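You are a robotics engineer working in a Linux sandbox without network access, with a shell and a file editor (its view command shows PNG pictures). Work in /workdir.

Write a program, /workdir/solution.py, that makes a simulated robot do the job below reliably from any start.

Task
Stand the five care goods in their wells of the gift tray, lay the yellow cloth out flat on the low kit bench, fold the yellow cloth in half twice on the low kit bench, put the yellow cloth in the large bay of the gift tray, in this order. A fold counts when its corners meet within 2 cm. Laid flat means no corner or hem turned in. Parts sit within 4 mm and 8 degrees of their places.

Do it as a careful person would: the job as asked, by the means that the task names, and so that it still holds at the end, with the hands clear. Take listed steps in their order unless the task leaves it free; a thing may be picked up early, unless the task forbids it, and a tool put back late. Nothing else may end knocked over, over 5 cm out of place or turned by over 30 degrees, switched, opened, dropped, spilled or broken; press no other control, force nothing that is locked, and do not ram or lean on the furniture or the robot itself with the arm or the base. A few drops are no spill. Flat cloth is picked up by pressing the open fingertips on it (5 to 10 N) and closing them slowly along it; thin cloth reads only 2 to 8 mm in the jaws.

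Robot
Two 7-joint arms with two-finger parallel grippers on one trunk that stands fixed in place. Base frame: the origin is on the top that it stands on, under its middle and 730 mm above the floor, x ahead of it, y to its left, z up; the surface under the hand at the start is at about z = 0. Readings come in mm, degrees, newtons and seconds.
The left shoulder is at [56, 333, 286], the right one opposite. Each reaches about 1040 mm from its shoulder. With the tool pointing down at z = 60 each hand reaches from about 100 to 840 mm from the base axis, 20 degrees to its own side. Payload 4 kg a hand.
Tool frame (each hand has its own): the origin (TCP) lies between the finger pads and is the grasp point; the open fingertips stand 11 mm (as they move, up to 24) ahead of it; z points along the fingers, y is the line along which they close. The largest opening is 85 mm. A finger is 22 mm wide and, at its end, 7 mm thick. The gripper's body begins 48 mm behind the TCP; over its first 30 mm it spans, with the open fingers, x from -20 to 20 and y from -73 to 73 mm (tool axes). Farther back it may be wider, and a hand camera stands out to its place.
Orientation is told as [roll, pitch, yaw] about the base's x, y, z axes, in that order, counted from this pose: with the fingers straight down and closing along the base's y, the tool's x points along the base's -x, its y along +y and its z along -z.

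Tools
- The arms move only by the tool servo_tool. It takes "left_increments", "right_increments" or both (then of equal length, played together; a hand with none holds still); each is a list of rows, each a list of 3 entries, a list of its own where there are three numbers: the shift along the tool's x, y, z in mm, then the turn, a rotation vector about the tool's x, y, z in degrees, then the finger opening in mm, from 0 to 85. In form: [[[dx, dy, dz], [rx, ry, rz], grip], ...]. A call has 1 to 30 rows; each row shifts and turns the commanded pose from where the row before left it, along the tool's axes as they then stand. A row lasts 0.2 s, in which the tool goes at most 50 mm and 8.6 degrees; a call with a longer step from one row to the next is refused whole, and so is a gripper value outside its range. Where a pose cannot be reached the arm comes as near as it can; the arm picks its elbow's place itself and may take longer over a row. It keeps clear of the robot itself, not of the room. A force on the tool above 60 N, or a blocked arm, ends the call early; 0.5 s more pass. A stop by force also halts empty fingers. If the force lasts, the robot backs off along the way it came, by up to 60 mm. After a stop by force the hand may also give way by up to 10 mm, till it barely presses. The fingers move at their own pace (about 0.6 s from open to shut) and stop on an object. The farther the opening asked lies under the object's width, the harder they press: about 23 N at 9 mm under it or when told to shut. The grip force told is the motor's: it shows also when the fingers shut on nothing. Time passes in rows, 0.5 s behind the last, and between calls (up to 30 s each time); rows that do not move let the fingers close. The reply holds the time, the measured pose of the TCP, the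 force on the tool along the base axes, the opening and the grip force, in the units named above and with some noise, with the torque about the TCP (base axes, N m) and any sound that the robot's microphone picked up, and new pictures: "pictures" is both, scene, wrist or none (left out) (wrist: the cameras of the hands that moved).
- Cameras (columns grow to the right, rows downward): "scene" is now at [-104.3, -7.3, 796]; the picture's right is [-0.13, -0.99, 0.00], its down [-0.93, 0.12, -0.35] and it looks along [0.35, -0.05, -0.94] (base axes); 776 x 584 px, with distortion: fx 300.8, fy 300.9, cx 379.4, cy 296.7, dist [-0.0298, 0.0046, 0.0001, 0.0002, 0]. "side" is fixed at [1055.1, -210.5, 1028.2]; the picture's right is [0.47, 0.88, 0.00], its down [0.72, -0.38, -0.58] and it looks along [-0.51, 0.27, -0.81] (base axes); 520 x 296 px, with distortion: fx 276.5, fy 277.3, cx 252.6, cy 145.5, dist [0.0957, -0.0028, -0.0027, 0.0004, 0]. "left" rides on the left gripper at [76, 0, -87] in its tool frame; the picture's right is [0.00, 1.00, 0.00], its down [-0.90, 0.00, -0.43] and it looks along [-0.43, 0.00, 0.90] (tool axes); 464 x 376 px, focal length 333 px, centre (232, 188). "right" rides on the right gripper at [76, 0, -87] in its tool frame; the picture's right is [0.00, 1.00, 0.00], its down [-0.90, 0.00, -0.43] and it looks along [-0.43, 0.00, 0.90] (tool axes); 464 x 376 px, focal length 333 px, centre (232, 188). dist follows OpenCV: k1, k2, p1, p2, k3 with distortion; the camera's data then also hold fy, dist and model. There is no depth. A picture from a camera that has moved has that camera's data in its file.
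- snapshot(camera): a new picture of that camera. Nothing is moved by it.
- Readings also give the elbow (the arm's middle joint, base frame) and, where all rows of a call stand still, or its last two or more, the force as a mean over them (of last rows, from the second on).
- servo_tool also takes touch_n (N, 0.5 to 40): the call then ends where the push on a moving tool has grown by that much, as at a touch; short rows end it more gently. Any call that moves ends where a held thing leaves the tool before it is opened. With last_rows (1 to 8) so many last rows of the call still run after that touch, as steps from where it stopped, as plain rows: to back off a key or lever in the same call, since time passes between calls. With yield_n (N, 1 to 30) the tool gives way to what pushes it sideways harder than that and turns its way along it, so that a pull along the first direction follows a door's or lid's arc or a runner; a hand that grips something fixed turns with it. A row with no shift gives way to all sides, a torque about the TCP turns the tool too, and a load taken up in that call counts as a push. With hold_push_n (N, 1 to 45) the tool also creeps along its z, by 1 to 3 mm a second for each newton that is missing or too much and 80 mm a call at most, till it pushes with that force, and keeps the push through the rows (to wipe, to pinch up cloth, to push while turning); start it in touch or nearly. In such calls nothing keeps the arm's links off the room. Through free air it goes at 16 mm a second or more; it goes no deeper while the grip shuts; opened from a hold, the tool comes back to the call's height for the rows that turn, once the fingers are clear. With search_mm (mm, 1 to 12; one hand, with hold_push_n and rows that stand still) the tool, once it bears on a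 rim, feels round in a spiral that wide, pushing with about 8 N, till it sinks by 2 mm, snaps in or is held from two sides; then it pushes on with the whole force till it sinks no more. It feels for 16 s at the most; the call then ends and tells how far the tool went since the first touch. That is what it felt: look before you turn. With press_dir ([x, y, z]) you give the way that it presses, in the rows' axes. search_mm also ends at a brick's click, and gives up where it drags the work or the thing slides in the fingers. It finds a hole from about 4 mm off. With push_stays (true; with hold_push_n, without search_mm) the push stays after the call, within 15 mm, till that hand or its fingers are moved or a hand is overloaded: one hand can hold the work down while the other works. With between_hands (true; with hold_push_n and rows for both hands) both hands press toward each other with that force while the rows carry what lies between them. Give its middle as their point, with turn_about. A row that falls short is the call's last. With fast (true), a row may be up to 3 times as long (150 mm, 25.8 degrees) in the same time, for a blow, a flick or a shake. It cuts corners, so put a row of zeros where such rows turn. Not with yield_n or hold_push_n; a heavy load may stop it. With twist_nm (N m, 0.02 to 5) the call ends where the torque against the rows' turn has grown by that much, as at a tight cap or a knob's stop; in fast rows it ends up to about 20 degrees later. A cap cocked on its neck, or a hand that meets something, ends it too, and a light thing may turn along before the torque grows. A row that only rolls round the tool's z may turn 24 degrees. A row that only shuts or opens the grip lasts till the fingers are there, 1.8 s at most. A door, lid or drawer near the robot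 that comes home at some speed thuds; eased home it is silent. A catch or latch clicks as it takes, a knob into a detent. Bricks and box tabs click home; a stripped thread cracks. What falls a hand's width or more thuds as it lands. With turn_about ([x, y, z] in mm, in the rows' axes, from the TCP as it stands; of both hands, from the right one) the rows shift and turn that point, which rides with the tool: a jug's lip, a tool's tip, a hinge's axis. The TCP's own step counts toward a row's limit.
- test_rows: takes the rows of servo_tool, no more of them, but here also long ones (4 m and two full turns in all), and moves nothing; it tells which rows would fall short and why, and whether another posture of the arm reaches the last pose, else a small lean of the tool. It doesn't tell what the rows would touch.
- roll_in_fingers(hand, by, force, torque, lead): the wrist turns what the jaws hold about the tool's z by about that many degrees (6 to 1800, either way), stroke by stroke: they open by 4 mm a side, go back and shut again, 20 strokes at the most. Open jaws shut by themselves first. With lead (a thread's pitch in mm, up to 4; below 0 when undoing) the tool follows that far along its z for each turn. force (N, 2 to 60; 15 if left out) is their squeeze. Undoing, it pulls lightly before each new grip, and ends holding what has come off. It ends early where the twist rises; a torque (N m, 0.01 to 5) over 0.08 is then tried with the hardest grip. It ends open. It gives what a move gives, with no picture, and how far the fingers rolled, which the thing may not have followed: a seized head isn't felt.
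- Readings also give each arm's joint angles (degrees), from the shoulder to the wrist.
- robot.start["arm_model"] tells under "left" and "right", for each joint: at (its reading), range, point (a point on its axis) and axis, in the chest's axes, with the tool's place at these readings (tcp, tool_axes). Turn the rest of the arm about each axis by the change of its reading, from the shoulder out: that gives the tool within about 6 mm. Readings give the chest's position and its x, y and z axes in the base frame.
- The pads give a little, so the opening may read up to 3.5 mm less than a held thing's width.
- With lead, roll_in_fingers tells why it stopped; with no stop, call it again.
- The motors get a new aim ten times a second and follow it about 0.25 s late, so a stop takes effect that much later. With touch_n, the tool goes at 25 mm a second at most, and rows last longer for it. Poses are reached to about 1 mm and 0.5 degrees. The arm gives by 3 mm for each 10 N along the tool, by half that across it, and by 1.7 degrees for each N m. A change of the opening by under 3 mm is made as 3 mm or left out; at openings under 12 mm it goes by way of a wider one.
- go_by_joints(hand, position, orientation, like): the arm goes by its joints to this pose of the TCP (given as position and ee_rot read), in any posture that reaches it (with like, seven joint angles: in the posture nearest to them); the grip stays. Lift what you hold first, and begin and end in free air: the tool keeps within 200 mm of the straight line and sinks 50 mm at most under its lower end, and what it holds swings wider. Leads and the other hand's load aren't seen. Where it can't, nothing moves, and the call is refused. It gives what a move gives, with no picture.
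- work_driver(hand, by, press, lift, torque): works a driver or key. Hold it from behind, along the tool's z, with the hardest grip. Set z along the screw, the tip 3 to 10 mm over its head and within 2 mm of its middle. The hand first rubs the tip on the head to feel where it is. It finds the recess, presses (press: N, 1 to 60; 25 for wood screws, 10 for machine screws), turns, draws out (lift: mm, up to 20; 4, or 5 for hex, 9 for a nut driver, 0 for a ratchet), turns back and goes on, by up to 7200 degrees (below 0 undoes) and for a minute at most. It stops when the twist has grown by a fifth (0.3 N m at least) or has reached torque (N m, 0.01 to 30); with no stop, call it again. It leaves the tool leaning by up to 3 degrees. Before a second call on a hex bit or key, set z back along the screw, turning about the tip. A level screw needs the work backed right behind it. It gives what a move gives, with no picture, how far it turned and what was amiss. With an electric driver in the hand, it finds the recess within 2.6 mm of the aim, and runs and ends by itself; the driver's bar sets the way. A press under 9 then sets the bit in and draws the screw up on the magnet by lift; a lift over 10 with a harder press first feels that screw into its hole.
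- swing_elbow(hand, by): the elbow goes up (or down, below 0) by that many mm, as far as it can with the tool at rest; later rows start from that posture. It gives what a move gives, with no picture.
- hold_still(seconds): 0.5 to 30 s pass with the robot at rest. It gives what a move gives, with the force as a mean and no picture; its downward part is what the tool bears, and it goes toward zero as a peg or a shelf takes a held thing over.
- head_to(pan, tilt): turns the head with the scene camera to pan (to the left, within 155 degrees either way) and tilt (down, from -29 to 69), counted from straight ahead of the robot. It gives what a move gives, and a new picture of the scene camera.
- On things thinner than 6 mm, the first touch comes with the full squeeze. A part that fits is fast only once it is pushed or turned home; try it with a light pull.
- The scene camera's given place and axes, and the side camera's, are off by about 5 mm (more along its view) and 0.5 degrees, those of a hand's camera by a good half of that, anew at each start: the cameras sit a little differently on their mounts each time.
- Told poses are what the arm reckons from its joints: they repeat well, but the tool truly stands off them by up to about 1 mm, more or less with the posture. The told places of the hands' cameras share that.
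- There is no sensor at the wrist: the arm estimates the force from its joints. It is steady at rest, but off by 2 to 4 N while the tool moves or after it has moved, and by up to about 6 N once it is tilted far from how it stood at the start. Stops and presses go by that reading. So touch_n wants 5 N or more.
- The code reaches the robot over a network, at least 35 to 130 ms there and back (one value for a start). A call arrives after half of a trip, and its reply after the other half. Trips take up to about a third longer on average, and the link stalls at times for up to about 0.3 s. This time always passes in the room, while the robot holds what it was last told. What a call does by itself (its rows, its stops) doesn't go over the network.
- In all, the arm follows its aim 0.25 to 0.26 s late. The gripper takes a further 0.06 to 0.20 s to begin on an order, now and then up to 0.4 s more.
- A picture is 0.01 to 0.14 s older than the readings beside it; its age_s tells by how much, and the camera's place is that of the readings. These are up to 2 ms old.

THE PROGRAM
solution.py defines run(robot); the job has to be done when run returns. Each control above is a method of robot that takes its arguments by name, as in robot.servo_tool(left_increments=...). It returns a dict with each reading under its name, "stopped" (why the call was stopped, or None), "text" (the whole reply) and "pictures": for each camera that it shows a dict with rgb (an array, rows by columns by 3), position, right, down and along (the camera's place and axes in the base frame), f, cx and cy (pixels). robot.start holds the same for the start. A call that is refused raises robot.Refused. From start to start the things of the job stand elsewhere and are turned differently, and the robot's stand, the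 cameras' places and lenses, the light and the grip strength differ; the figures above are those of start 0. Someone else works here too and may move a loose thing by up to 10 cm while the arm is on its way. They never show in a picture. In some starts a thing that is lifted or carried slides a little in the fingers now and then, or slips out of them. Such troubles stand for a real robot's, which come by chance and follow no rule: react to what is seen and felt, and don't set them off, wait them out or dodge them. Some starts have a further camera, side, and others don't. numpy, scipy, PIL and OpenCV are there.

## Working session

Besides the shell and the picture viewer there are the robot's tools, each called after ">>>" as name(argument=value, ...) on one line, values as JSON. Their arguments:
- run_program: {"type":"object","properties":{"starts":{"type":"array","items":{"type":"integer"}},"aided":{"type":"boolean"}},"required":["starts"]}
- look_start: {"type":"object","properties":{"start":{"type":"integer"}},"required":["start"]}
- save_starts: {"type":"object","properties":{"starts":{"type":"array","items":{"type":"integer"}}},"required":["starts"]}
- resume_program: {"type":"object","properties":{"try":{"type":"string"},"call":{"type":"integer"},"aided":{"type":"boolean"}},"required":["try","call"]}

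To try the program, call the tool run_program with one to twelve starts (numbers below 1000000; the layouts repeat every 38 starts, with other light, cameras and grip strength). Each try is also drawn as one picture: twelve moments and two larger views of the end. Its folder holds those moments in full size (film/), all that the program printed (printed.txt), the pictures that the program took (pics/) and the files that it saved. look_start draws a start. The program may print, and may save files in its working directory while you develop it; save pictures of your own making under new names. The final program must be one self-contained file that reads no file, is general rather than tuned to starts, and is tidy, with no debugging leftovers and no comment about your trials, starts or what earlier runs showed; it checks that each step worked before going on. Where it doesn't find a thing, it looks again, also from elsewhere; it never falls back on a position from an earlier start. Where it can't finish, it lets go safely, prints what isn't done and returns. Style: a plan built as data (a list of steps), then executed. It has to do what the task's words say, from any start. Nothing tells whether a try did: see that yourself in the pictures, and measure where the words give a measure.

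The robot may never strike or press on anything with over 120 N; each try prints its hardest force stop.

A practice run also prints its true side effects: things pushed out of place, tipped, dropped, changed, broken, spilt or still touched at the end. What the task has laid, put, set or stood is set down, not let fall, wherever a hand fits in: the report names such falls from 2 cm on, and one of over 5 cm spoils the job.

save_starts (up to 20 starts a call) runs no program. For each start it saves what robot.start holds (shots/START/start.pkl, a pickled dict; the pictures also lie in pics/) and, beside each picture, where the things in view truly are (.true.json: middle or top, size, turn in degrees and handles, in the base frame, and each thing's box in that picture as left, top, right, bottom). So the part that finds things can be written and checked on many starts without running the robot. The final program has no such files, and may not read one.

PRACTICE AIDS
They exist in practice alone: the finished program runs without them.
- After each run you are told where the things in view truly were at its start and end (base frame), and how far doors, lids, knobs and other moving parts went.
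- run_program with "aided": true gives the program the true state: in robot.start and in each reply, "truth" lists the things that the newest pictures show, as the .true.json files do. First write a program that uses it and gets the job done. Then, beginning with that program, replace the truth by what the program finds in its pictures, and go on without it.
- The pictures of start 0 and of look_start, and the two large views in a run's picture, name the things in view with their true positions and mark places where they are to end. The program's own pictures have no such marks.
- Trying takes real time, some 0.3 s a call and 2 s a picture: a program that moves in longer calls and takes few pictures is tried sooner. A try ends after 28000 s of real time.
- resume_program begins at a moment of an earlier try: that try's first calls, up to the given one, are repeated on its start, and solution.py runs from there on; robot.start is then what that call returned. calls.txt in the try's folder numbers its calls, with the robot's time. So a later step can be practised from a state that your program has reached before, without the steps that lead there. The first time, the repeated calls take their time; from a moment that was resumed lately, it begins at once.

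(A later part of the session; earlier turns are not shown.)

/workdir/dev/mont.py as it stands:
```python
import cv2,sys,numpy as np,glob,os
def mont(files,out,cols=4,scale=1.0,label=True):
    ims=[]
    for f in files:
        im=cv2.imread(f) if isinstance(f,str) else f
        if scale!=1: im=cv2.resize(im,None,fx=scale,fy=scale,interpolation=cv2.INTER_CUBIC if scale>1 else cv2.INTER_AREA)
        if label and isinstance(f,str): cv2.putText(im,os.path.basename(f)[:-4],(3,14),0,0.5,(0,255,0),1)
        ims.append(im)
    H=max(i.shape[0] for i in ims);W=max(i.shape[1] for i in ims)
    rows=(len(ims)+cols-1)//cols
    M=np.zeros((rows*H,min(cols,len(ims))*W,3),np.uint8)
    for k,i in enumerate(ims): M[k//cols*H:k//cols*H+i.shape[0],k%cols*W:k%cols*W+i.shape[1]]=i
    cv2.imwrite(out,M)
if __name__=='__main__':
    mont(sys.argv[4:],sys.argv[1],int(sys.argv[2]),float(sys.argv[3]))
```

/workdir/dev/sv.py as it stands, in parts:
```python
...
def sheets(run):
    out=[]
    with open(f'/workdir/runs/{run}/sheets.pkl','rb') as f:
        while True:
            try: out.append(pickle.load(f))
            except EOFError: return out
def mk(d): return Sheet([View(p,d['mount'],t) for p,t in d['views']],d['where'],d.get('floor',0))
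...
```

```bash
cd /workdir/dev; export OMP_NUM_THREADS=1; python3 t62.py 039 040 | cut -c1-200; python3 t63.py 039 040 | cut -c1-120
```

```text
039   0 B 11  [0, 1, 2, 3] x [ 8  2 -2  2] y [-6  2 -2 -4] z [0 1 2 5] flatz [4 1 1 4] ['3.6', '4.8'] 2.1, 3.0, 1.5
039   0      P 7  [0, 1, 2, 3] x [ 4  2 -2  4] y [-5  2 -2  0] z [0 1 2 4] flatz [4 1 1 4] ['2.8'] 3.3, 2.8, 1.1
039   7 B 10  [3, 2, 0, 1] x [-3  5 -5  1] y [4 0 0 4] z [0 0 1 5] flatz [1 1 1 1] ['2.8', '2.0'] 3.5, 3.2, 2.0
039   7      P 9  [3, 2, 0, 1] x [-2  2 -2  3] y [ 2 -1  1  7] z [0 0 1 5] flatz [1 1 1 1] ['3.6'] 4.3, 3.3, 2.1
039   8 B 17  [0, 1, 2, 3] x [ 6  2 -2  2] y [-2  0  0  6] z [ 0  1  2 15] flatz [ 1  1  1 13] ['3.2', '2.3'] 1.6, 2.9, 2.5
039   8      P 17  [0, 1, 2, 3] x [1 0 0 2] y [ 0  1 -1  7] z [ 0  1  4 15] flatz [ 1  1  1 13] ['3.2'] 3.0, 3.6, 1.8
039  12 B 15  [0, 1, 2, 3] x [ 6  4 -4 -2] y [-9  0  0  0] z [0 1 3 6] flatz [2 2 1 5] ['3.7', '4.4'] 4.1, 6.5, 4.4
039  12      P 16  [0, 1, 2, 3] x [ 4  3 -3 -1] y [-9 -1  1  5] z [0 1 4 7] flatz [2 2 1 5] ['2.8'] 6.0, 8.4, 5.2
039  14 B 11  [0, 1, 2, 3] x [ 5  3 -3  0] y [-6  0  0  2] z [0 0 2 5] flatz [1 1 1 3] ['4.8', '4.4'] 3.1, 5.2, 3.8
039  14      P 9  [0, 1, 2, 3] x [ 3  4 -4  0] y [-4 -1  1  3] z [0 1 2 5] flatz [1 1 1 3] ['3.6'] 4.2, 2.7, 1.7
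039  17 B 11  [3, 2, 0, 1] x [-4  4 -4  4] y [ 4  4 -4  0] z [1 0 1 5] flatz [3 1 3 1] ['3.1', '1.7'] 5.4, 9.0, 5.4
039  17      P 10  [3, 2, 0, 1] x [-4  2 -2  5] y [ 5 -1  1  6] z [0 0 1 4] flatz [3 1 3 1] ['2.4'] 7.1, 11.1, 8.0
039  27 B 11  [0, 1, 2, 3] x [ 8  1 -1  1] y [-4  2 -2  0] z [0 0 0 8] flatz [1 1 1 6] ['2.8', '2.0'] 0.7, 2.6, 1.7
039  27      P 8  [0, 1, 2, 3] x [ 4  1 -1  4] y [ 0  1 -1  2] z [0 1 2 8] flatz [1 1 1 6] ['4.0'] 2.8, 2.6, 1.3
039  36 B 9  [0, 1, 2, 3] x [ 8  1 -1  3] y [-1  1 -1 -3] z [0 0 2 5] flatz [3 3 1 2] ['2.9', '4.8'] 4.2, 3.6, 2.2
039  36      P 5  [0, 1, 2, 3] x [5 0 0 2] y [ 0  2 -2 -1] z [0 0 1 4] flatz [3 3 1 2] ['2.9'] 2.5, 2.8, 1.7
039  37 B 17  [0, 1, 2, 3] x [14  2 -2  8] y [-2  2 -2 -6] z [0 0 1 5] flatz [1 1 1 2] ['2.7', '3.6'] 4.2, 7.4, 4.4
039  37      P 13  [0, 1, 2, 3] x [ 8  2 -2 11] y [-4  2 -2 -2] z [0 1 2 5] flatz [1 1 1 2] ['2.7'] 2.8, 2.8, 2.2
040  77 B 11 rr [2, 3, 0, 1] x [9 0 0 1] y [-6  2 -2 -4] z [0 1 2 2] flatz [1 6 1 1] ['2.9', '2.3'] 1.8, 5.0, 2.7
040  77      P 13 rr [2, 3, 0, 1] x [ 5  3 -3  0] y [-5 -3  3  4] z [0 4 3 7] flatz [1 6 1 1] ['2.3'] 3.8, 5.5, 3.4
040  78 B 20 r [2, 3, 0, 1] x [18  0  0  8] y [-7  1 -1 -6] z [0 1 3 4] flatz [11 12  1  1] ['2.8', '4.3'] 6.3, 7.0, 3.3
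040  78      P 9 r [2, 3, 0, 1] x [7 0 0 8] y [-2  0  0 -2] z [0 1 2 3] flatz [11 12  1  1] ['2.8'] 5.0, 4.7, 2.0
040  81 B 14 r [0, 1, 2, 3] x [ 8  0  0 10] y [ 0  2 -2  0] z [ 0  1  2 10] flatz [3 1 1 8] ['2.8', '4.5'] 9.1, 5.9, 5.0
040  81      P 14 r [0, 1, 2, 3] x [ 7  1 -1  7] y [-5  0  0  5] z [ 0  1  1 11] flatz [3 1 1 8] ['2.5'] 5.8, 4.3, 3.1
040  85 B 19  [2, 3, 0, 1] x [12  4 -4 14] y [ -2   2  -2 -10] z [0 3 4 4] flatz [1 9 1 1] ['2.9', '1.4'] 14.3, 10.2, 7.1
040  85 B 42 r [1, 0, 2, 3] x [ 15  17 -17  10] y [-10 -12  12  10] z [ 1  1  0 14] flatz [ 1  1  1 12] ['2.5', '2.5'] 13.9, 16.7, 14.1
040  86 B 14  [3, 2, 0, 1] x [-4  4 -4  3] y [ 8  6 -6 -4] z [0 0 0 2] flatz [1 1 1 1] ['2.9', '1.6'] 7.0, 11.6, 7.8
040  86      P 9  [3, 2, 0, 1] x [-2  2 -2  3] y [ 5  2 -2  3] z [0 0 0 4] flatz [1 1 1 1] ['2.4'] 5.4, 8.2, 6.1
040  89 B 10  [0, 1, 2, 3] x [ 8  2 -2  2] y [-1  2 -2 -3] z [0 1 2 5] flatz [1 1 1 2] ['3.2', '4.0'] 1.9, 1.6, 1.5
040  89      P 9  [0, 1, 2, 3] x [ 5  3 -3  5] y [-2  0  0  1] z [0 1 2 6] flatz [1 1 1 2] ['4.0'] 4.3, 2.6, 1.3
040  91 B 22  [1, 0, 2, 3] x [ 0  4 -4  2] y [6 0 0 6] z [ 1  0  2 21] flatz [ 1  1  1 18] ['2.8', '4.0'] 2.1, 4.7, 3.5
040  91      P 21  [1, 0, 2, 3] x [ 0  4 -4  1] y [ 4 -3  3  8] z [ 1  0  3 18] flatz [ 1  1  1 18] ['2.8'] 4.3, 4.4, 3.0
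040  94 B 14  [0, 1, 2, 3] x [12  2 -2  3] y [-2  0  0  0] z [0 1 2 7] flatz [1 1 1 5] ['2.4', '3.2'] 1.1, 2.8, 1.8
040  94      P 8  [0, 1, 2, 3] x [ 5  2 -2  4] y [ 1 -1  1  2] z [0 1 2 7] flatz [1 1 1 5] ['3.5'] 3.5, 2.8, 1.1
040  96 B 12  [0, 1, 2, 3] x [ 8  2 -2  0] y [-6  0  0  0] z [0 1 2 8] flatz [1 4 1 6] ['2.9', '2.9'] 1.8, 3.8, 3.3
040  96      P 8  [0, 1, 2, 3] x [ 3  1 -1  2] y [ 3  1 -1  1] z [0 1 2 8] flatz [1 4 1 6] ['2.3'] 1.2, 2.6, 1.9
040 100 B 13 r [3, 0, 1, 2] x [12  2 -2  0] y [-2  0  0 -2] z [0 1 2 5] flatz [16  2  1  1] ['3.1', '4.0'] 2.6, 6.6, 5.3
040 100      P 24 r [3, 0, 1, 2] x [3 0 0 5] y [17  0  0 -7] z [0 0 3 3] flatz [16  2  1  1] ['4.4'] 4.4, 7.7, 5.1
040 107 B 19 r [2, 3, 0, 1] x [17  0  0  3] y [-6  3 -3 -3] z [0 1 1 5] flatz [1 4 1 1] ['2.6', '2.0'] 5.2, 5.0, 3.6
040 107      P 12 r [2, 3, 0, 1] x [7 0 0 1] y [-3  2 -2  5] z [0 2 2 7] flatz [1 4 1 1] ['2.3'] 2.8, 2.8, 2.0
040 111 B 13  [3, 2, 0, 1] x [-2  6 -6  2] y [ 9 -1  1  0] z [0 0 0 3] flatz [13  1  1  1] ['2.9', '2.4'] 5.9, 5.4, 4.0
040 111      P 7  [3, 2, 0, 1] x [ 2  2 -2  4] y [3 0 0 0] z [1 0 1 3] flatz [13  1  1  1] ['2.4'] 4.9, 3.0, 1.9
039  25 try0 MISS w 1.9 g24 inset top  16.4 bot  14.0 | mid top  -1.3 bot  -2.0 | len 294 291 23.5 [2.2, -1.0, 0.6] 26.3
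039  30 try0 MISS w 1.9 g28 inset top  15.9 bot  13.3 | mid top   0.6 bot   0.5 | len 292 290 24.2 [1.6, 0.2, 0.0] 33.3
040  81 try0 MISS w 2.0 g21 inset top  15.2 bot  14.8 | mid top   0.9 bot  -4.3 | len 292 295 24.0 [1.9, 0.5, 0.1] 28.3
040  77 try0 MISS w 2.1 g34 inset top  12.0 bot  13.7 | mid top  -2.8 bot  -3.4 | len 297 295 24.0 [1.8, 1.0, 0.0] 26.5
040  85 try0 MISS w 2.2 g30 inset top  10.1 bot  12.9 | mid top   5.0 bot  -4.6 | len 286 296 24.0 [1.6, -0.8, 0.1] 28.8
040  77 try1 MISS w 2.3 g33 inset top  18.4 bot  15.0 | mid top   0.4 bot  -4.6 | len 294 296 24.0 [1.9, -0.2, 0.6] 26.5
040 100 try0 MISS w 2.3 g40 inset top  12.5 bot  13.2 | mid top  -2.4 bot  -1.1 | len 292 294 24.2 [2.2, -1.0, 0.3] 28.3
040 107 try0 MISS w 2.3 g39 inset top  14.6 bot  11.5 | mid top  -0.5 bot  -2.8 | len 296 293 24.3 [2.0, -0.7, 0.5] 27.7
040  94 try0 ok   w 2.4 g28 inset top  12.5 bot  13.5 | mid top  -0.2 bot   0.1 | len 292 293 23.6 [2.0, -0.5, 0.5] 27.5
040  85 try1 ok   w 2.5 g30 inset top  11.2 bot  16.3 | mid top   4.9 bot  -4.8 | len 286 298 23.9 [2.2, -0.8, 0.2] 28.1
040 107 try1 ok   w 2.6 g40 inset top  17.6 bot  16.8 | mid top  -0.7 bot  -1.9 | len 295 294 24.1 [2.2, 0.5, -0.7] 28.1
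039  37 try0 ok   w 2.7 g38 inset top  16.9 bot  14.7 | mid top  -1.2 bot  -0.8 | len 285 291 23.9 [1.8, -0.5, -0.1] 28.
039   7 try0 ok   w 2.8 g37 inset top  14.2 bot  13.9 | mid top   0.8 bot  -2.3 | len 294 298 23.6 [1.5, 0.5, 0.3] 32.5
039  27 try0 ok   w 2.8 g33 inset top  13.6 bot  14.3 | mid top  -0.7 bot   0.5 | len 296 295 24.1 [1.6, 0.1, -1.0] 33.2
040  78 try1 ok   w 2.8 g25 inset top  16.3 bot  15.4 | mid top   2.8 bot  -0.4 | len 284 295 23.9 [1.9, 0.2, 0.0] 27.9
040  81 try1 ok   w 2.8 g21 inset top  18.3 bot  16.0 | mid top   4.9 bot  -3.5 | len 289 298 23.6 [2.1, 0.4, 0.3] 28.3
040  91 try0 ok   w 2.8 g24 inset top   9.5 bot  12.8 | mid top   1.3 bot  -4.0 | len 288 288 23.8 [2.3, 0.3, 0.1] 28.5
039  36 try0 ok   w 2.9 g28 inset top  12.7 bot  13.8 | mid top  -1.5 bot  -1.7 | len 295 293 24.0 [2.0, 0.1, 0.2] 26.9
040  77 try2 ok   w 2.9 g34 inset top  14.6 bot  16.2 | mid top  -1.9 bot  -2.6 | len 295 292 23.7 [2.2, 0.0, 0.4] 26.5
040  85 try0 ok   w 2.9 g30 inset top  15.3 bot   9.2 | mid top   1.0 bot  -5.3 | len 297 296 23.7 [2.2, 0.1, -0.2] 28.1
040  86 try0 ok   w 2.9 g27 inset top  14.9 bot  15.7 | mid top   2.3 bot  -2.6 | len 292 294 23.7 [2.2, -0.4, 0.4] 26.4
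040  96 try0 ok   w 2.9 g34 inset top  13.5 bot  12.1 | mid top  -2.3 bot  -1.1 | len 296 292 23.6 [2.2, -1.1, 0.5] 27.6
040 111 try0 ok   w 2.9 g34 inset top  15.3 bot  14.2 | mid top  -1.3 bot  -1.1 | len 299 289 23.7 [1.8, -1.1, 0.0] 28.1
039  17 try0 ok   w 3.1 g24 inset top  14.6 bot  14.1 | mid top   3.6 bot  -0.7 | len 291 292 24.1 [1.9, -0.9, 0.2] 26.9
040 100 try1 ok   w 3.1 g40 inset top  15.7 bot  19.5 | mid top  -2.4 bot   0.7 | len 287 292 24.0 [2.1, -0.6, 0.8] 27.9
039   8 try0 ok   w 3.2 g24 inset top  10.2 bot  11.5 | mid top   2.3 bot  -1.0 | len 295 291 24.6 [1.2, 0.7, -1.0] 32.4
040  89 try0 ok   w 3.2 g32 inset top  16.5 bot  14.1 | mid top   0.4 bot  -0.3 | len 292 291 24.0 [2.1, -0.5, 0.4] 26.8
039   0 try0 ok   w 3.6 g14 inset top  15.3 bot  10.3 | mid top   1.1 bot  -3.4 | len 293 289 23.6 [2.1, -0.7, -0.3] 27.
039  12 try0 ok   w 3.7 g29 inset top  14.5 bot  10.9 | mid top   1.8 bot  -0.2 | len 297 291 24.1 [1.9, -0.8, 0.2] 28.3
039  14 try0 ok   w 4.8 g6 inset top  15.3 bot  13.2 | mid top   0.8 bot  -1.3 | len 295 290 23.9 [2.0, 0.0, -0.1] 28.3
039  22 try0 MISS w10.5 g33 inset top  14.1 bot  13.2 | mid top  -0.6 bot  -1.3 | len 296 294 23.4 [1.7, 0.5, -0.3] 26.9
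040  78 try0 MISS w10.5 g24 inset top  13.8 bot  11.0 | mid top   2.7 bot   1.4 | len 285 295 23.6 [2.0, -0.8, 0.4] 28.5
```

```bash
cd /workdir/runs; for s in 130 140 147 133 137; do echo "== $s"; grep -E "^SHEET|^STEP|curl|under|  up|laid|wiped|MISSED" 041_start$s/log.txt | sed -n '/STEP lay_flat True/,$p' | cut -c1-170 | head -32; done
```

```text
== 130
STEP lay_flat True 441.1 147
  curl [208.3, -10.4] 3.2
  curl [358.3, -261.6] 0.2
  curl [609.7, -112.1] 1.2
  curl [459.7, 137.3] 6.4
  under [7.2, 0.2, 5.2, 6.4] -1.0
  up t476/831 |l [265, -12, 196] [0, 0, 165] F[0, 1, -1] w2.0 g27 |r [524, -80, 196] [0, 0, 165] F[0, 1, -1] w2.0 g27 
  laid t482/864 |l [286, 66, 34] [25, 0, 165] F[0, 1, 1] w2.0 g27 |r [546, -3, 34] [25, 0, 165] F[-1, 2, 1] w2.0 g27 
SHEET 49 [398.1, -35.7] ([[236, -67, 1], [240, -69, 2], [522, -142, 3], [522, -141, 1]], 0.51)
STEP fold_once True 499.8 166
  MISSED t548/1057 |r [387, -91, 33] [0, -3, 76] F[1, 0, 3] w2.0 g27 |l [414, 27, 43] [0, -3, -105] F[0, 0, -1] w3.5 g7 
SHEET 48 [393.6, -36.2] ([[233, -63, 1], [244, -70, 3], [508, -145, 1], [516, -142, 1]], 0.51)
  wiped t579/1129 |l [280, -7, 26] [0, 0, 76] F[1, -1, 6] w21.6 g0 |r [509, -64, 26] [0, 0, 166] F[-3, 2, 6] w22.0 g0 
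SHEET 49 [394.6, -36.0] ([[232, -65, 1], [240, -68, 2], [512, -146, 1], [519, -142, 1]], 0.52)
STEP fold_again retry
STEP fold_once True
  up t629/1323 |r [395, -106, 192] [0, -3, 89] F[-1, 2, -1] w2.9 g26 |l [395, 17, 192] [0, -3, -91] F[-1, 0, 0] w2.4 g27 
  laid t635/1371 |r [472, -107, 34] [25, -2, 88] F[1, 1, 1] w2.9 g27 |l [473, 18, 35] [-25, -3, -89] F[-1, -2, 1] w2.4 g27 
SHEET 25 [403.4, -49.0] ([[325, -119, 1], [335, -120, 4], [340, -121, 1], [326, -112, 1]], 0.27)
STEP fold_again True 651.5 226
  up t683/1512 |l [213, 312, 268] [-38, 0, -45] F[-1, 0, -1] w3.5 g3 
  laid t687/1538 |l [348, 446, 41] [-25, 0, -45] F[-1, -1, 2] w2.4 g26 
SHEET 24 [297.6, 401.1] ([[288, 298, 7], [297, 303, 10], [274, 320, 7], [289, 300, 7]], 0.26)
  wiped t722/1614 |r [290, 313, 32] [0, 0, -6] F[0, 0, 7] w0.0 g21 
SHEET 24 [297.9, 401.3] ([[289, 298, 7], [298, 303, 9], [274, 321, 7], [290, 300, 7]], 0.26)
STEP pack True 742.7 253
STEP check_wells True 751.3 255
== 140
STEP lay_flat True 446.5 151
  curl [263.0, 49.7] -0.4
  curl [321.8, -225.8] -1.4
  curl [605.2, -179.0] 5.3
  curl [542.4, 102.1] 0.2
  under [3.6, -1.3, 9.3, 0.2] 1.0
  up t466/834 |l [269, -12, 195] [0, 0, 165] F[0, 0, 0] w2.0 g42 |r [520, -78, 196] [0, 0, 165] F[1, -2, -3] w2.0 g42 
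  laid t472/866 |l [290, 66, 35] [25, 0, 165] F[0, -1, -2] w1.5 g43 |r [542, -2, 36] [25, 0, 165] F[-1, -3, 2] w2.0 g43 
SHEET 48 [397.8, -36.6] ([[235, -60, 1], [235, -62, 3], [521, -142, 1], [523, -139, 1]], 0.51)
STEP fold_once True 490.8 167
  up t537/1093 |r [395, -106, 192] [0, -3, 89] F[-1, -2, 0] w2.4 g43 |l [396, 17, 193] [0, -3, -91] F[-1, -1, 0] w3.2 g10 
  laid t543/1136 |r [471, -106, 34] [25, -2, 88] F[-1, -1, 0] w2.4 g43 |l [472, 17, 33] [-25, -3, -90] F[-1, 0, -1] w3.2 g10 
SHEET 24 [401.5, -49.2] ([[330, -124, 1], [329, -121, 5], [338, -123, 1], [327, -115, 1]], 0.26)
STEP fold_again True 558.9 193
  up t590/1281 |l [213, 309, 271] [-38, 0, -45] F[2, -1, 0] w3.6 g6 
  laid t594/1312 |l [350, 445, 42] [-25, 0, -45] F[-1, 1, -2] w3.6 g7 
SHEET 24 [298.3, 397.1] ([[295, 295, 7], [299, 297, 9], [282, 318, 7], [301, 303, 7]], 0.25)
  wiped t632/1397 |r [295, 308, 32] [0, 0, -2] F[-1, -3, 6] w0.0 g35 
SHEET 23 [298.6, 398.0] ([[295, 294, 7], [299, 300, 8], [282, 319, 7], [302, 304, 7]], 0.25)
STEP pack True 652.9 220
STEP check_wells True 661.5 222
== 147
STEP lay_flat True 404.4 132
  curl [230.3, 54.8] -0.0
  curl [297.1, -229.2] 0.3
  curl [580.8, -166.6] 2.0
  curl [514.9, 117.8] 2.0
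  under [4.0, 0.3, 6.0, 2.0] 1.0
  up t425/734 |l [266, -10, 196] [0, 0, 165] F[0, 1, -1] w2.0 g43 |r [525, -81, 195] [0, 0, 165] F[-1, 0, -2] w2.0 g44 
  laid t431/765 |l [285, 66, 34] [25, 0, 165] F[0, -2, -2] w2.0 g43 |r [545, -2, 34] [25, 0, 165] F[1, 0, 1] w2.0 g45 
SHEET 49 [397.6, -35.8] ([[234, -63, 1], [239, -68, 2], [521, -143, 3], [519, -142, 1]], 0.51)
STEP fold_once True 449.6 148
  MISSED t494/950 |r [385, -90, 32] [0, -3, 75] F[-1, -2, 0] w2.3 g45 |l [414, 28, 43] [0, -3, -105] F[-1, 0, -2] w1.6 g45 
SHEET 47 [393.2, -32.9] ([[235, -68, 1], [240, -67, 3], [514, -137, 4], [516, -137, 1]], 0.5)
  wiped t524/1017 |l [278, -3, 25] [0, 0, 75] F[3, 1, 3] w22.2 g0 |r [510, -64, 25] [0, 0, 165] F[-2, 1, 6] w21.8 g0 
SHEET 49 [394.0, -32.8] ([[233, -69, 1], [237, -67, 2], [518, -138, 3], [520, -138, 1]], 0.51)
STEP fold_again retry
STEP fold_once True
  up t580/1202 |r [396, -106, 192] [0, -3, 90] F[0, 0, -1] w2.7 g44 |l [395, 17, 193] [0, -4, -90] F[0, 0, 0] w3.5 g6 
  laid t586/1244 |r [472, -107, 35] [25, -2, 88] F[-1, -1, 0] w2.7 g44 |l [472, 17, 34] [-25, -3, -89] F[0, 0, -2] w3.5 g6 
SHEET 25 [402.1, -51.4] ([[327, -125, 1], [333, -123, 5], [338, -124, 1], [331, -121, 1]], 0.27)
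STEP fold_again True 602.1 208
  up t629/1370 |l [212, 310, 268] [-38, 0, -46] F[0, -1, -3] w2.3 g45 
  laid t633/1405 |l [351, 446, 41] [-25, 0, -46] F[0, -1, -2] w2.3 g45 
SHEET 24 [300.6, 399.3] ([[302, 295, 7], [303, 300, 10], [283, 317, 7], [300, 298, 7]], 0.26)
  wiped t669/1487 |r [299, 310, 32] [0, 0, -1] F[-1, -1, 7] w0.0 g36 
SHEET 24 [300.9, 399.1] ([[303, 295, 7], [303, 300, 9], [283, 318, 7], [301, 298, 7]], 0.26)
STEP pack True 689.5 235
STEP check_wells True 698.0 237
== 133
STEP lay_flat True 388.6 129
  curl [225.3, 46.2] -2.1
  curl [295.8, -234.3] -0.3
  curl [577.8, -160.4] 0.9
  curl [506.2, 122.3] -1.2
  under [-2.1, 3.7, 0.9, 2.8] 1.0
  up t412/726 |l [266, -9, 197] [0, 0, 164] F[3, 2, 1] w2.1 g33 |r [524, -80, 197] [0, 0, -16] F[-3, -2, 1] w2.1 g35 
  laid t417/749 |l [286, 66, 34] [25, 0, 165] F[2, -1, 3] w2.1 g33 |r [544, -4, 34] [-25, 0, -15] F[-2, -2, 2] w2.1 g34 
SHEET 48 [395.4, -34.5] ([[237, -67, 1], [243, -68, 3], [523, -143, 1], [519, -142, 1]], 0.52)
STEP fold_once True 437.5 146
  up t489/977 |r [395, -106, 193] [0, -3, 90] F[-2, 0, 1] w2.8 g13 |l [394, 17, 191] [0, -3, -90] F[2, 0, 1] w2.1 g34 
  laid t494/1017 |r [472, -107, 33] [25, -2, 88] F[-1, 0, 4] w2.8 g12 |l [472, 16, 34] [-25, -3, -88] F[0, 0, 2] w2.1 g35 
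SHEET 24 [405.1, -52.6] ([[329, -120, 1], [353, -127, 3], [340, -111, 1], [327, -111, 1]], 0.26)
STEP fold_again False 511.3 172
SHEET 24 [404.8, -52.7] ([[329, -120, 1], [353, -127, 3], [340, -111, 1], [327, -111, 1]], 0.26)
  up t558/1173 |l [460, 190, 443] [0, 0, 75] F[0, -1, 1] w2.4 g35 
  laid t564/1212 |l [347, -225, 31] [0, 0, 75] F[2, 2, 3] w2.4 g35 
SHEET 37 [376.7, -81.1] ([[328, -247, 2], [354, -244, 2], [495, 10, 1], [470, -56, 1]], 0.4)
  up t600/1311 |r [326, -115, 329] [0, 0, 135] F[1, 2, 1] w2.4 g24 |l [465, 25, 329] [0, 0, 135] F[-1, -2, 0] w2.1 g33 
  laid t608/1362 |r [416, -194, 30] [0, 0, 135] F[-2, -2, 4] w2.4 g24 |l [544, -64, 30] [0, 0, 135] F[2, 1, 2] w2.1 g33 
SHEET 53 [443.7, -102.0] ([[376, -267, 1], [407, -273, 1], [604, -53, 1], [328, 8, 1]], 0.56)
  up t652/1473 |r [483, -95, 329] [0, 0, -120] F[-2, 0, 2] w2.1 g34 |l [309, 5, 329] [0, 0, 60] F[2, 0, -1] w2.1 g34 
  laid t661/1512 |r [534, 14, 29] [0, 0, -120] F[-1, -1, 3] w2.1 g35 |l [375, 104, 28] [0, 0, 60] F[0, 1, 2] w2.1 g35 
SHEET 96 [405.2, -29.1] ([[208, -84, 6], [453, -228, 1], [605, 22, 1], [355, 171, 1]], 0.98)
STEP lay_flat True 682.6 230
  curl [206.2, -80.0] 7.4
  curl [452.7, -228.1] -0.7
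  curl [604.4, 21.9] -2.4
  curl [358.4, 169.7] -2.0
  under [7.5, 3.3, -2.3, 2.0] -1.0
  up t714/1616 |l [269, -12, 197] [0, 0, 165] F[2, 1, 1] w2.1 g35 |r [522, -80, 196] [0, 0, 165] F[-1, -2, 1] w2.1 g35 
  laid t720/1645 |l [288, 65, 33] [26, 0, 165] F[1, 0, 1] w2.1 g35 |r [543, -3, 34] [25, 0, 165] F[-1, -1, 2] w2.1 g35 
== 137
STEP lay_flat True 453.0 149
  curl [223.5, 36.4] -0.1
  curl [278.7, -246.8] -0.5
  curl [567.2, -195.7] 0.3
  curl [510.3, 87.6] 3.1
  under [3.9, -0.5, 4.3, 3.2] 1.0
  up t472/783 |l [267, -11, 197] [0, 0, 165] F[1, 1, 3] w1.9 g25 |r [522, -79, 196] [0, 0, 165] F[-2, -1, 1] w1.9 g24 
  laid t478/817 |l [287, 66, 34] [25, 0, 165] F[0, -1, 1] w1.9 g25 |r [544, -3, 35] [25, 0, 165] F[1, -4, 2] w1.9 g24 
SHEET 49 [398.8, -35.4] ([[236, -68, 1], [238, -69, 3], [521, -143, 4], [525, -137, 3]], 0.52)
STEP fold_once True 496.5 165
  up t548/1074 |r [395, -108, 192] [0, -3, 90] F[1, 4, 0] w2.9 g29 |l [395, 18, 193] [0, -3, -91] F[0, -1, 0] w2.6 g29 
  laid t553/1110 |r [472, -107, 34] [25, -2, 88] F[-1, 1, 1] w2.9 g29 |l [472, 18, 33] [-25, -3, -89] F[2, -2, 2] w2.6 g29 
SHEET 27 [405.3, -57.2] ([[326, -120, 1], [331, -121, 2], [392, -155, 1], [328, -109, 1]], 0.29)
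STEP fold_again False 568.5 191
SHEET 26 [405.1, -57.8] ([[326, -120, 1], [331, -121, 2], [392, -155, 1], [328, -109, 1]], 0.29)
  MISSED t604/1197 |l [346, -102, 66] [0, 0, 43] F[2, 1, 1] w0.0 g22 
SHEET 27 [408.1, -63.4] ([[330, -128, 1], [333, -129, 4], [397, -159, 1], [332, -118, 1]], 0.29)
  up t638/1327 |r [332, -112, 333] [-3, 0, 134] F[7, 5, 1] w1.9 g29 |l [453, 15, 332] [3, 0, 133] F[-6, -6, 1] w2.9 g24 stopped in row 6 (left hand): the force on the too
  laid t646/1376 |r [422, -186, 30] [0, 0, 135] F[3, 3, 2] w1.6 g29 |l [541, -70, 33] [0, 0, 135] F[-3, -3, 8] w2.6 g23 
SHEET 36 [480.7, -54.8] ([[444, 68, 1], [436, 15, 6], [416, -223, 1], [421, 60, 9]], 0.39)
  up t685/1491 |l [370, 44, 331] [0, 0, 15] F[1, -4, 2] w1.9 g29 |r [419, -132, 331] [0, 0, -165] F[-1, 3, 1] w1.9 g28 stopped in row 4 (right hand): the force on the too
  laid t693/1533 |l [258, 6, 27] [0, 0, 15] F[1, 0, 2] w1.9 g28 |r [301, -158, 28] [1, 0, -165] F[0, -1, 2] w1.9 g29 
SHEET 45 [306.3, -41.4] ([[318, 136, 1], [236, 12, 5], [264, -239, 6], [250, -19, 1]], 0.49)
  up t735/1636 |l [395, 54, 329] [0, 0, -180] F[2, 0, 1] w1.9 g29 |r [395, -145, 329] [0, 0, 180] F[0, 0, 3] w1.9 g28 
  laid t743/1673 |l [275, 44, 30] [0, 0, 180] F[2, 0, 2] w1.9 g28 |r [275, -136, 29] [0, 0, -180] F[1, 0, 2] w1.9 g28 
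SHEET 36 [302.6, -74.5] ([[241, 99, 1], [268, -112, 1], [303, -182, 1], [314, -161, 1]], 0.4)
  up t795/1798 |l [395, 61, 330] [0, 0, 0] F[3, -8, 0] w2.9 g29 |r [394, -150, 329] [0, 0, -180] F[-2, 8, 2] w2.6 g29 
  laid t803/1838 |l [277, 55, 31] [0, 0, 0] F[2, 0, 8] w2.9 g29 |r [277, -143, 32] [0, 0, 180] F[-1, 2, 13] w1.6 g29 
SHEET 72 [336.4, -16.9] ([[212, 142, 1], [478, 62, 17], [435, -180, 1], [302, -101, 1]], 0.74)
  up t843/1945 |r [369, -141, 329] [0, 0, 165] F[0, 4, 0] w1.9 g29 |l [420, 51, 328] [0, 0, 165] F[1, -3, 4] w1.9 g29 
  laid t852/1985 |r [489, -164, 29] [0, 0, 165] F[-1, -1, 2] w1.9 g28 |l [535, 12, 30] [0, 0, 165] F[1, 1, 3] w1.9 g29 
SHEET 95 [413.8, -36.3] ([[306, 143, 1], [586, 64, 13], [513, -219, 1], [238, -127, 2]], 0.97)
```

```bash
cd /workdir/dev; export OMP_NUM_THREADS=1; grep -n "class Tray" -A32 vis.py find.py | cut -c1-200; cat hv.py; python3 - <<'E'
from sv import *
for s in (130,140,147,125,133,137,114,118,120,135): print(s,[(i,int(mk(d).share*100)) for i,d in enumerate(sheets(f'041_start{s}'))][:22])
E
```

```text
vis.py:259:class Tray:
vis.py-260-    """x runs along the row of wells toward the tin's, y from the wells toward the large bay."""
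vis.py-261-    HALF, WALL, RIM, FLOOR, SEAT, INSERT, ROW, SPLIT = (105, 143), 7, 26, 8, 6, 18, -101, -66
vis.py-262-    WELLS = {'block': (-78, 14, 26), 'stick': (-50, 9), 'dauber': (-21, 16), 'bottle': (18, 18), 'tin': (66.8, 26)}
vis.py-263-
vis.py-264-    def __init__(self):
vis.py-265-        walls = [frame(*self.HALF, 6) + (0, self.RIM)]
vis.py-266-        points, normals = frame(self.HALF[0] - self.WALL, self.HALF[1] - self.WALL, 6)
vis.py-267-        walls.append((points, -normals, np.where(points[:, 1] < self.SPLIT, self.INSERT, self.FLOOR), self.RIM))
vis.py-268-        split = np.column_stack([np.linspace(-85, 85, 30), np.full(30, self.SPLIT)])
vis.py-269-        walls.append((split, np.tile([0.0, 1.0], (30, 1)), self.FLOOR, self.INSERT))
vis.py-270-        for x, *size in self.WELLS.values():
vis.py-271-            points, normals = frame(*size, 3) if len(size) == 2 else (size[0] * circle(2 * int(size[0])), circle(2 * int(size[0])))
vis.py-272-            walls.append((points + [x, self.ROW], -normals, self.FLOOR, self.INSERT))
vis.py-273-        self.walls = np.vstack([np.column_stack([p, n, foot + 0 * p[:, 0], top + 0 * p[:, 0]]) for p, n, foot, top in walls])
vis.py-274-
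vis.py-275-    def solids(self, p, R):
vis.py-276-        (a, b), wall = self.HALF, self.WALL
vis.py-277-        boxes = [((s * (a - wall / 2), 0), (wall, 2 * b, self.RIM)) for s in (1, -1)]
vis.py-278-        boxes += [((0, s * (b - wall / 2)), (2 * a, wall, self.RIM)) for s in (1, -1)]
vis.py-279-        boxes += [((0, 0), (2 * a, 2 * b, self.FLOOR)), ((0, (self.SPLIT - b) / 2), (2 * a, b + self.SPLIT, self.INSERT))]
vis.py-280-        return [Solid(p + R @ at(xy, size[2] / 2), R, size) for xy, size in boxes]
vis.py-281-
vis.py-282-    def outline(self, eye):
vis.py-283-        xy, normal, foot, top = self.walls[:, :2], self.walls[:, 2:4], self.walls[:, 4], self.walls[:, 5]
vis.py-284-        faces_eye = ((eye[:2] - xy) * normal).sum(1) > 0
vis.py-285-        return np.column_stack([xy, np.where(faces_eye, foot, top)]), np.column_stack([-normal[:, 1], normal[:, 0], 0 * top])
vis.py-286-
vis.py-287-
vis.py-288-class Turned:
vis.py-289-    """A round thing; its profile is a list of (height, radius, colour of the stretch up to there)."""
vis.py-290-    round = True
vis.py-291-
from sv import *
def panel(run,i,half=225,step=1.2):
    d=sheets(run)[i]; sh=mk(d); im,px=ortho(sh.views,sh.middle,half=half,step=step)
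    ch=Chart(sh.middle,half,0,step); h=sample(sh.height.astype('f4'),sh.chart.pixel(ch.points))
    hm=cv2.applyColorMap(np.clip((h+3)*10,0,255).astype('u1'),cv2.COLORMAP_TURBO); hm[sample(sh.mask,sh.chart.pixel(ch.points))==0]=0
    hm=np.ascontiguousarray(hm[::-1,::-1])
    if d['truth']:
        for k,c in enumerate(d['truth']['own_corners']): cv2.circle(im,px(np.array(c)),2,(255,0,0),1)
    cv2.polylines(hm,[np.array([px(c) for c in sh.corners])],True,(255,255,255),1)
    cv2.putText(im,f"{run.split('start')[1]}.{i}",(2,12),0,.45,(0,120,0),1)
    return im,hm
if __name__=='__main__':
    half=float(sys.argv[2]); P=[panel(f'{sys.argv[1]}_start{a.split(".")[0]}',int(a.split(".")[1]),half,half/160) for a in sys.argv[3:]]
    mont([p[0] for p in P]+[p[1] for p in P],'a.png',len(P))
130 [(0, 24), (1, 41), (2, 94), (3, 97), (4, 49), (5, 48), (6, 49), (7, 25), (8, 24), (9, 24)]
140 [(0, 27), (1, 40), (2, 92), (3, 90), (4, 93), (5, 93), (6, 48), (7, 24), (8, 24), (9, 23)]
147 [(0, 29), (1, 82), (2, 95), (3, 97), (4, 49), (5, 47), (6, 49), (7, 25), (8, 24), (9, 24)]
125 [(0, 25), (1, 31), (2, 43), (3, 94), (4, 96), (5, 49), (6, 24), (7, 24), (8, 24)]
133 [(0, 29), (1, 83), (2, 95), (3, 97), (4, 48), (5, 24), (6, 24), (7, 37), (8, 53), (9, 96), (10, 49), (11, 25), (12, 24), (13, 24)]
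137 [(0, 27), (1, 41), (2, 94), (3, 94), (4, 96), (5, 49), (6, 27), (7, 26), (8, 27), (9, 36), (10, 45), (11, 36), (12, 36), (13, 72), (14, 95), (15, 97), (16, 49), (17, 25), (18, 25), (19, 24)]
114 [(0, 25), (1, 95), (2, 97), (3, 49), (4, 26), (5, 25), (6, 25), (7, 59), (8, 86), (9, 90), (10, 85), (11, 95), (12, 95), (13, 98), (14, 48), (15, 25), (16, 25), (17, 25)]
118 [(0, 24), (1, 55), (2, 72), (3, 96), (4, 49), (5, 47), (6, 49), (7, 48), (8, 49), (9, 48), (10, 47), (11, 46), (12, 36), (13, 35), (14, 33), (15, 33), (16, 25), (17, 37), (18, 43), (19, 85), (20, 92), (21, 86)]
120 [(0, 18), (1, 14), (2, 23), (3, 54), (4, 72), (5, 94), (6, 96), (7, 46), (8, 47), (9, 49), (10, 47), (11, 50), (12, 49), (13, 95), (14, 96), (15, 48), (16, 24), (17, 23), (18, 33), (19, 50), (20, 51), (21, 74)]
135 [(0, 29), (1, 83), (2, 95), (3, 97), (4, 49), (5, 25), (6, 24), (7, 24), (8, 24), (9, 23), (10, 24), (11, 27), (12, 21), (13, 21), (14, 44), (15, 48), (16, 48), (17, 96), (18, 97), (19, 49), (20, 24), (21, 24)]
```

```bash
cd /workdir/dev; export OMP_NUM_THREADS=1; python3 hv.py 041 110 130.7 130.8 140.7 140.8 147.7 147.8; cp a.png b.png; python3 hv.py 041 120 133.5 133.11 133.12 137.6 114.4 120.16
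```

```text
(no output)
```

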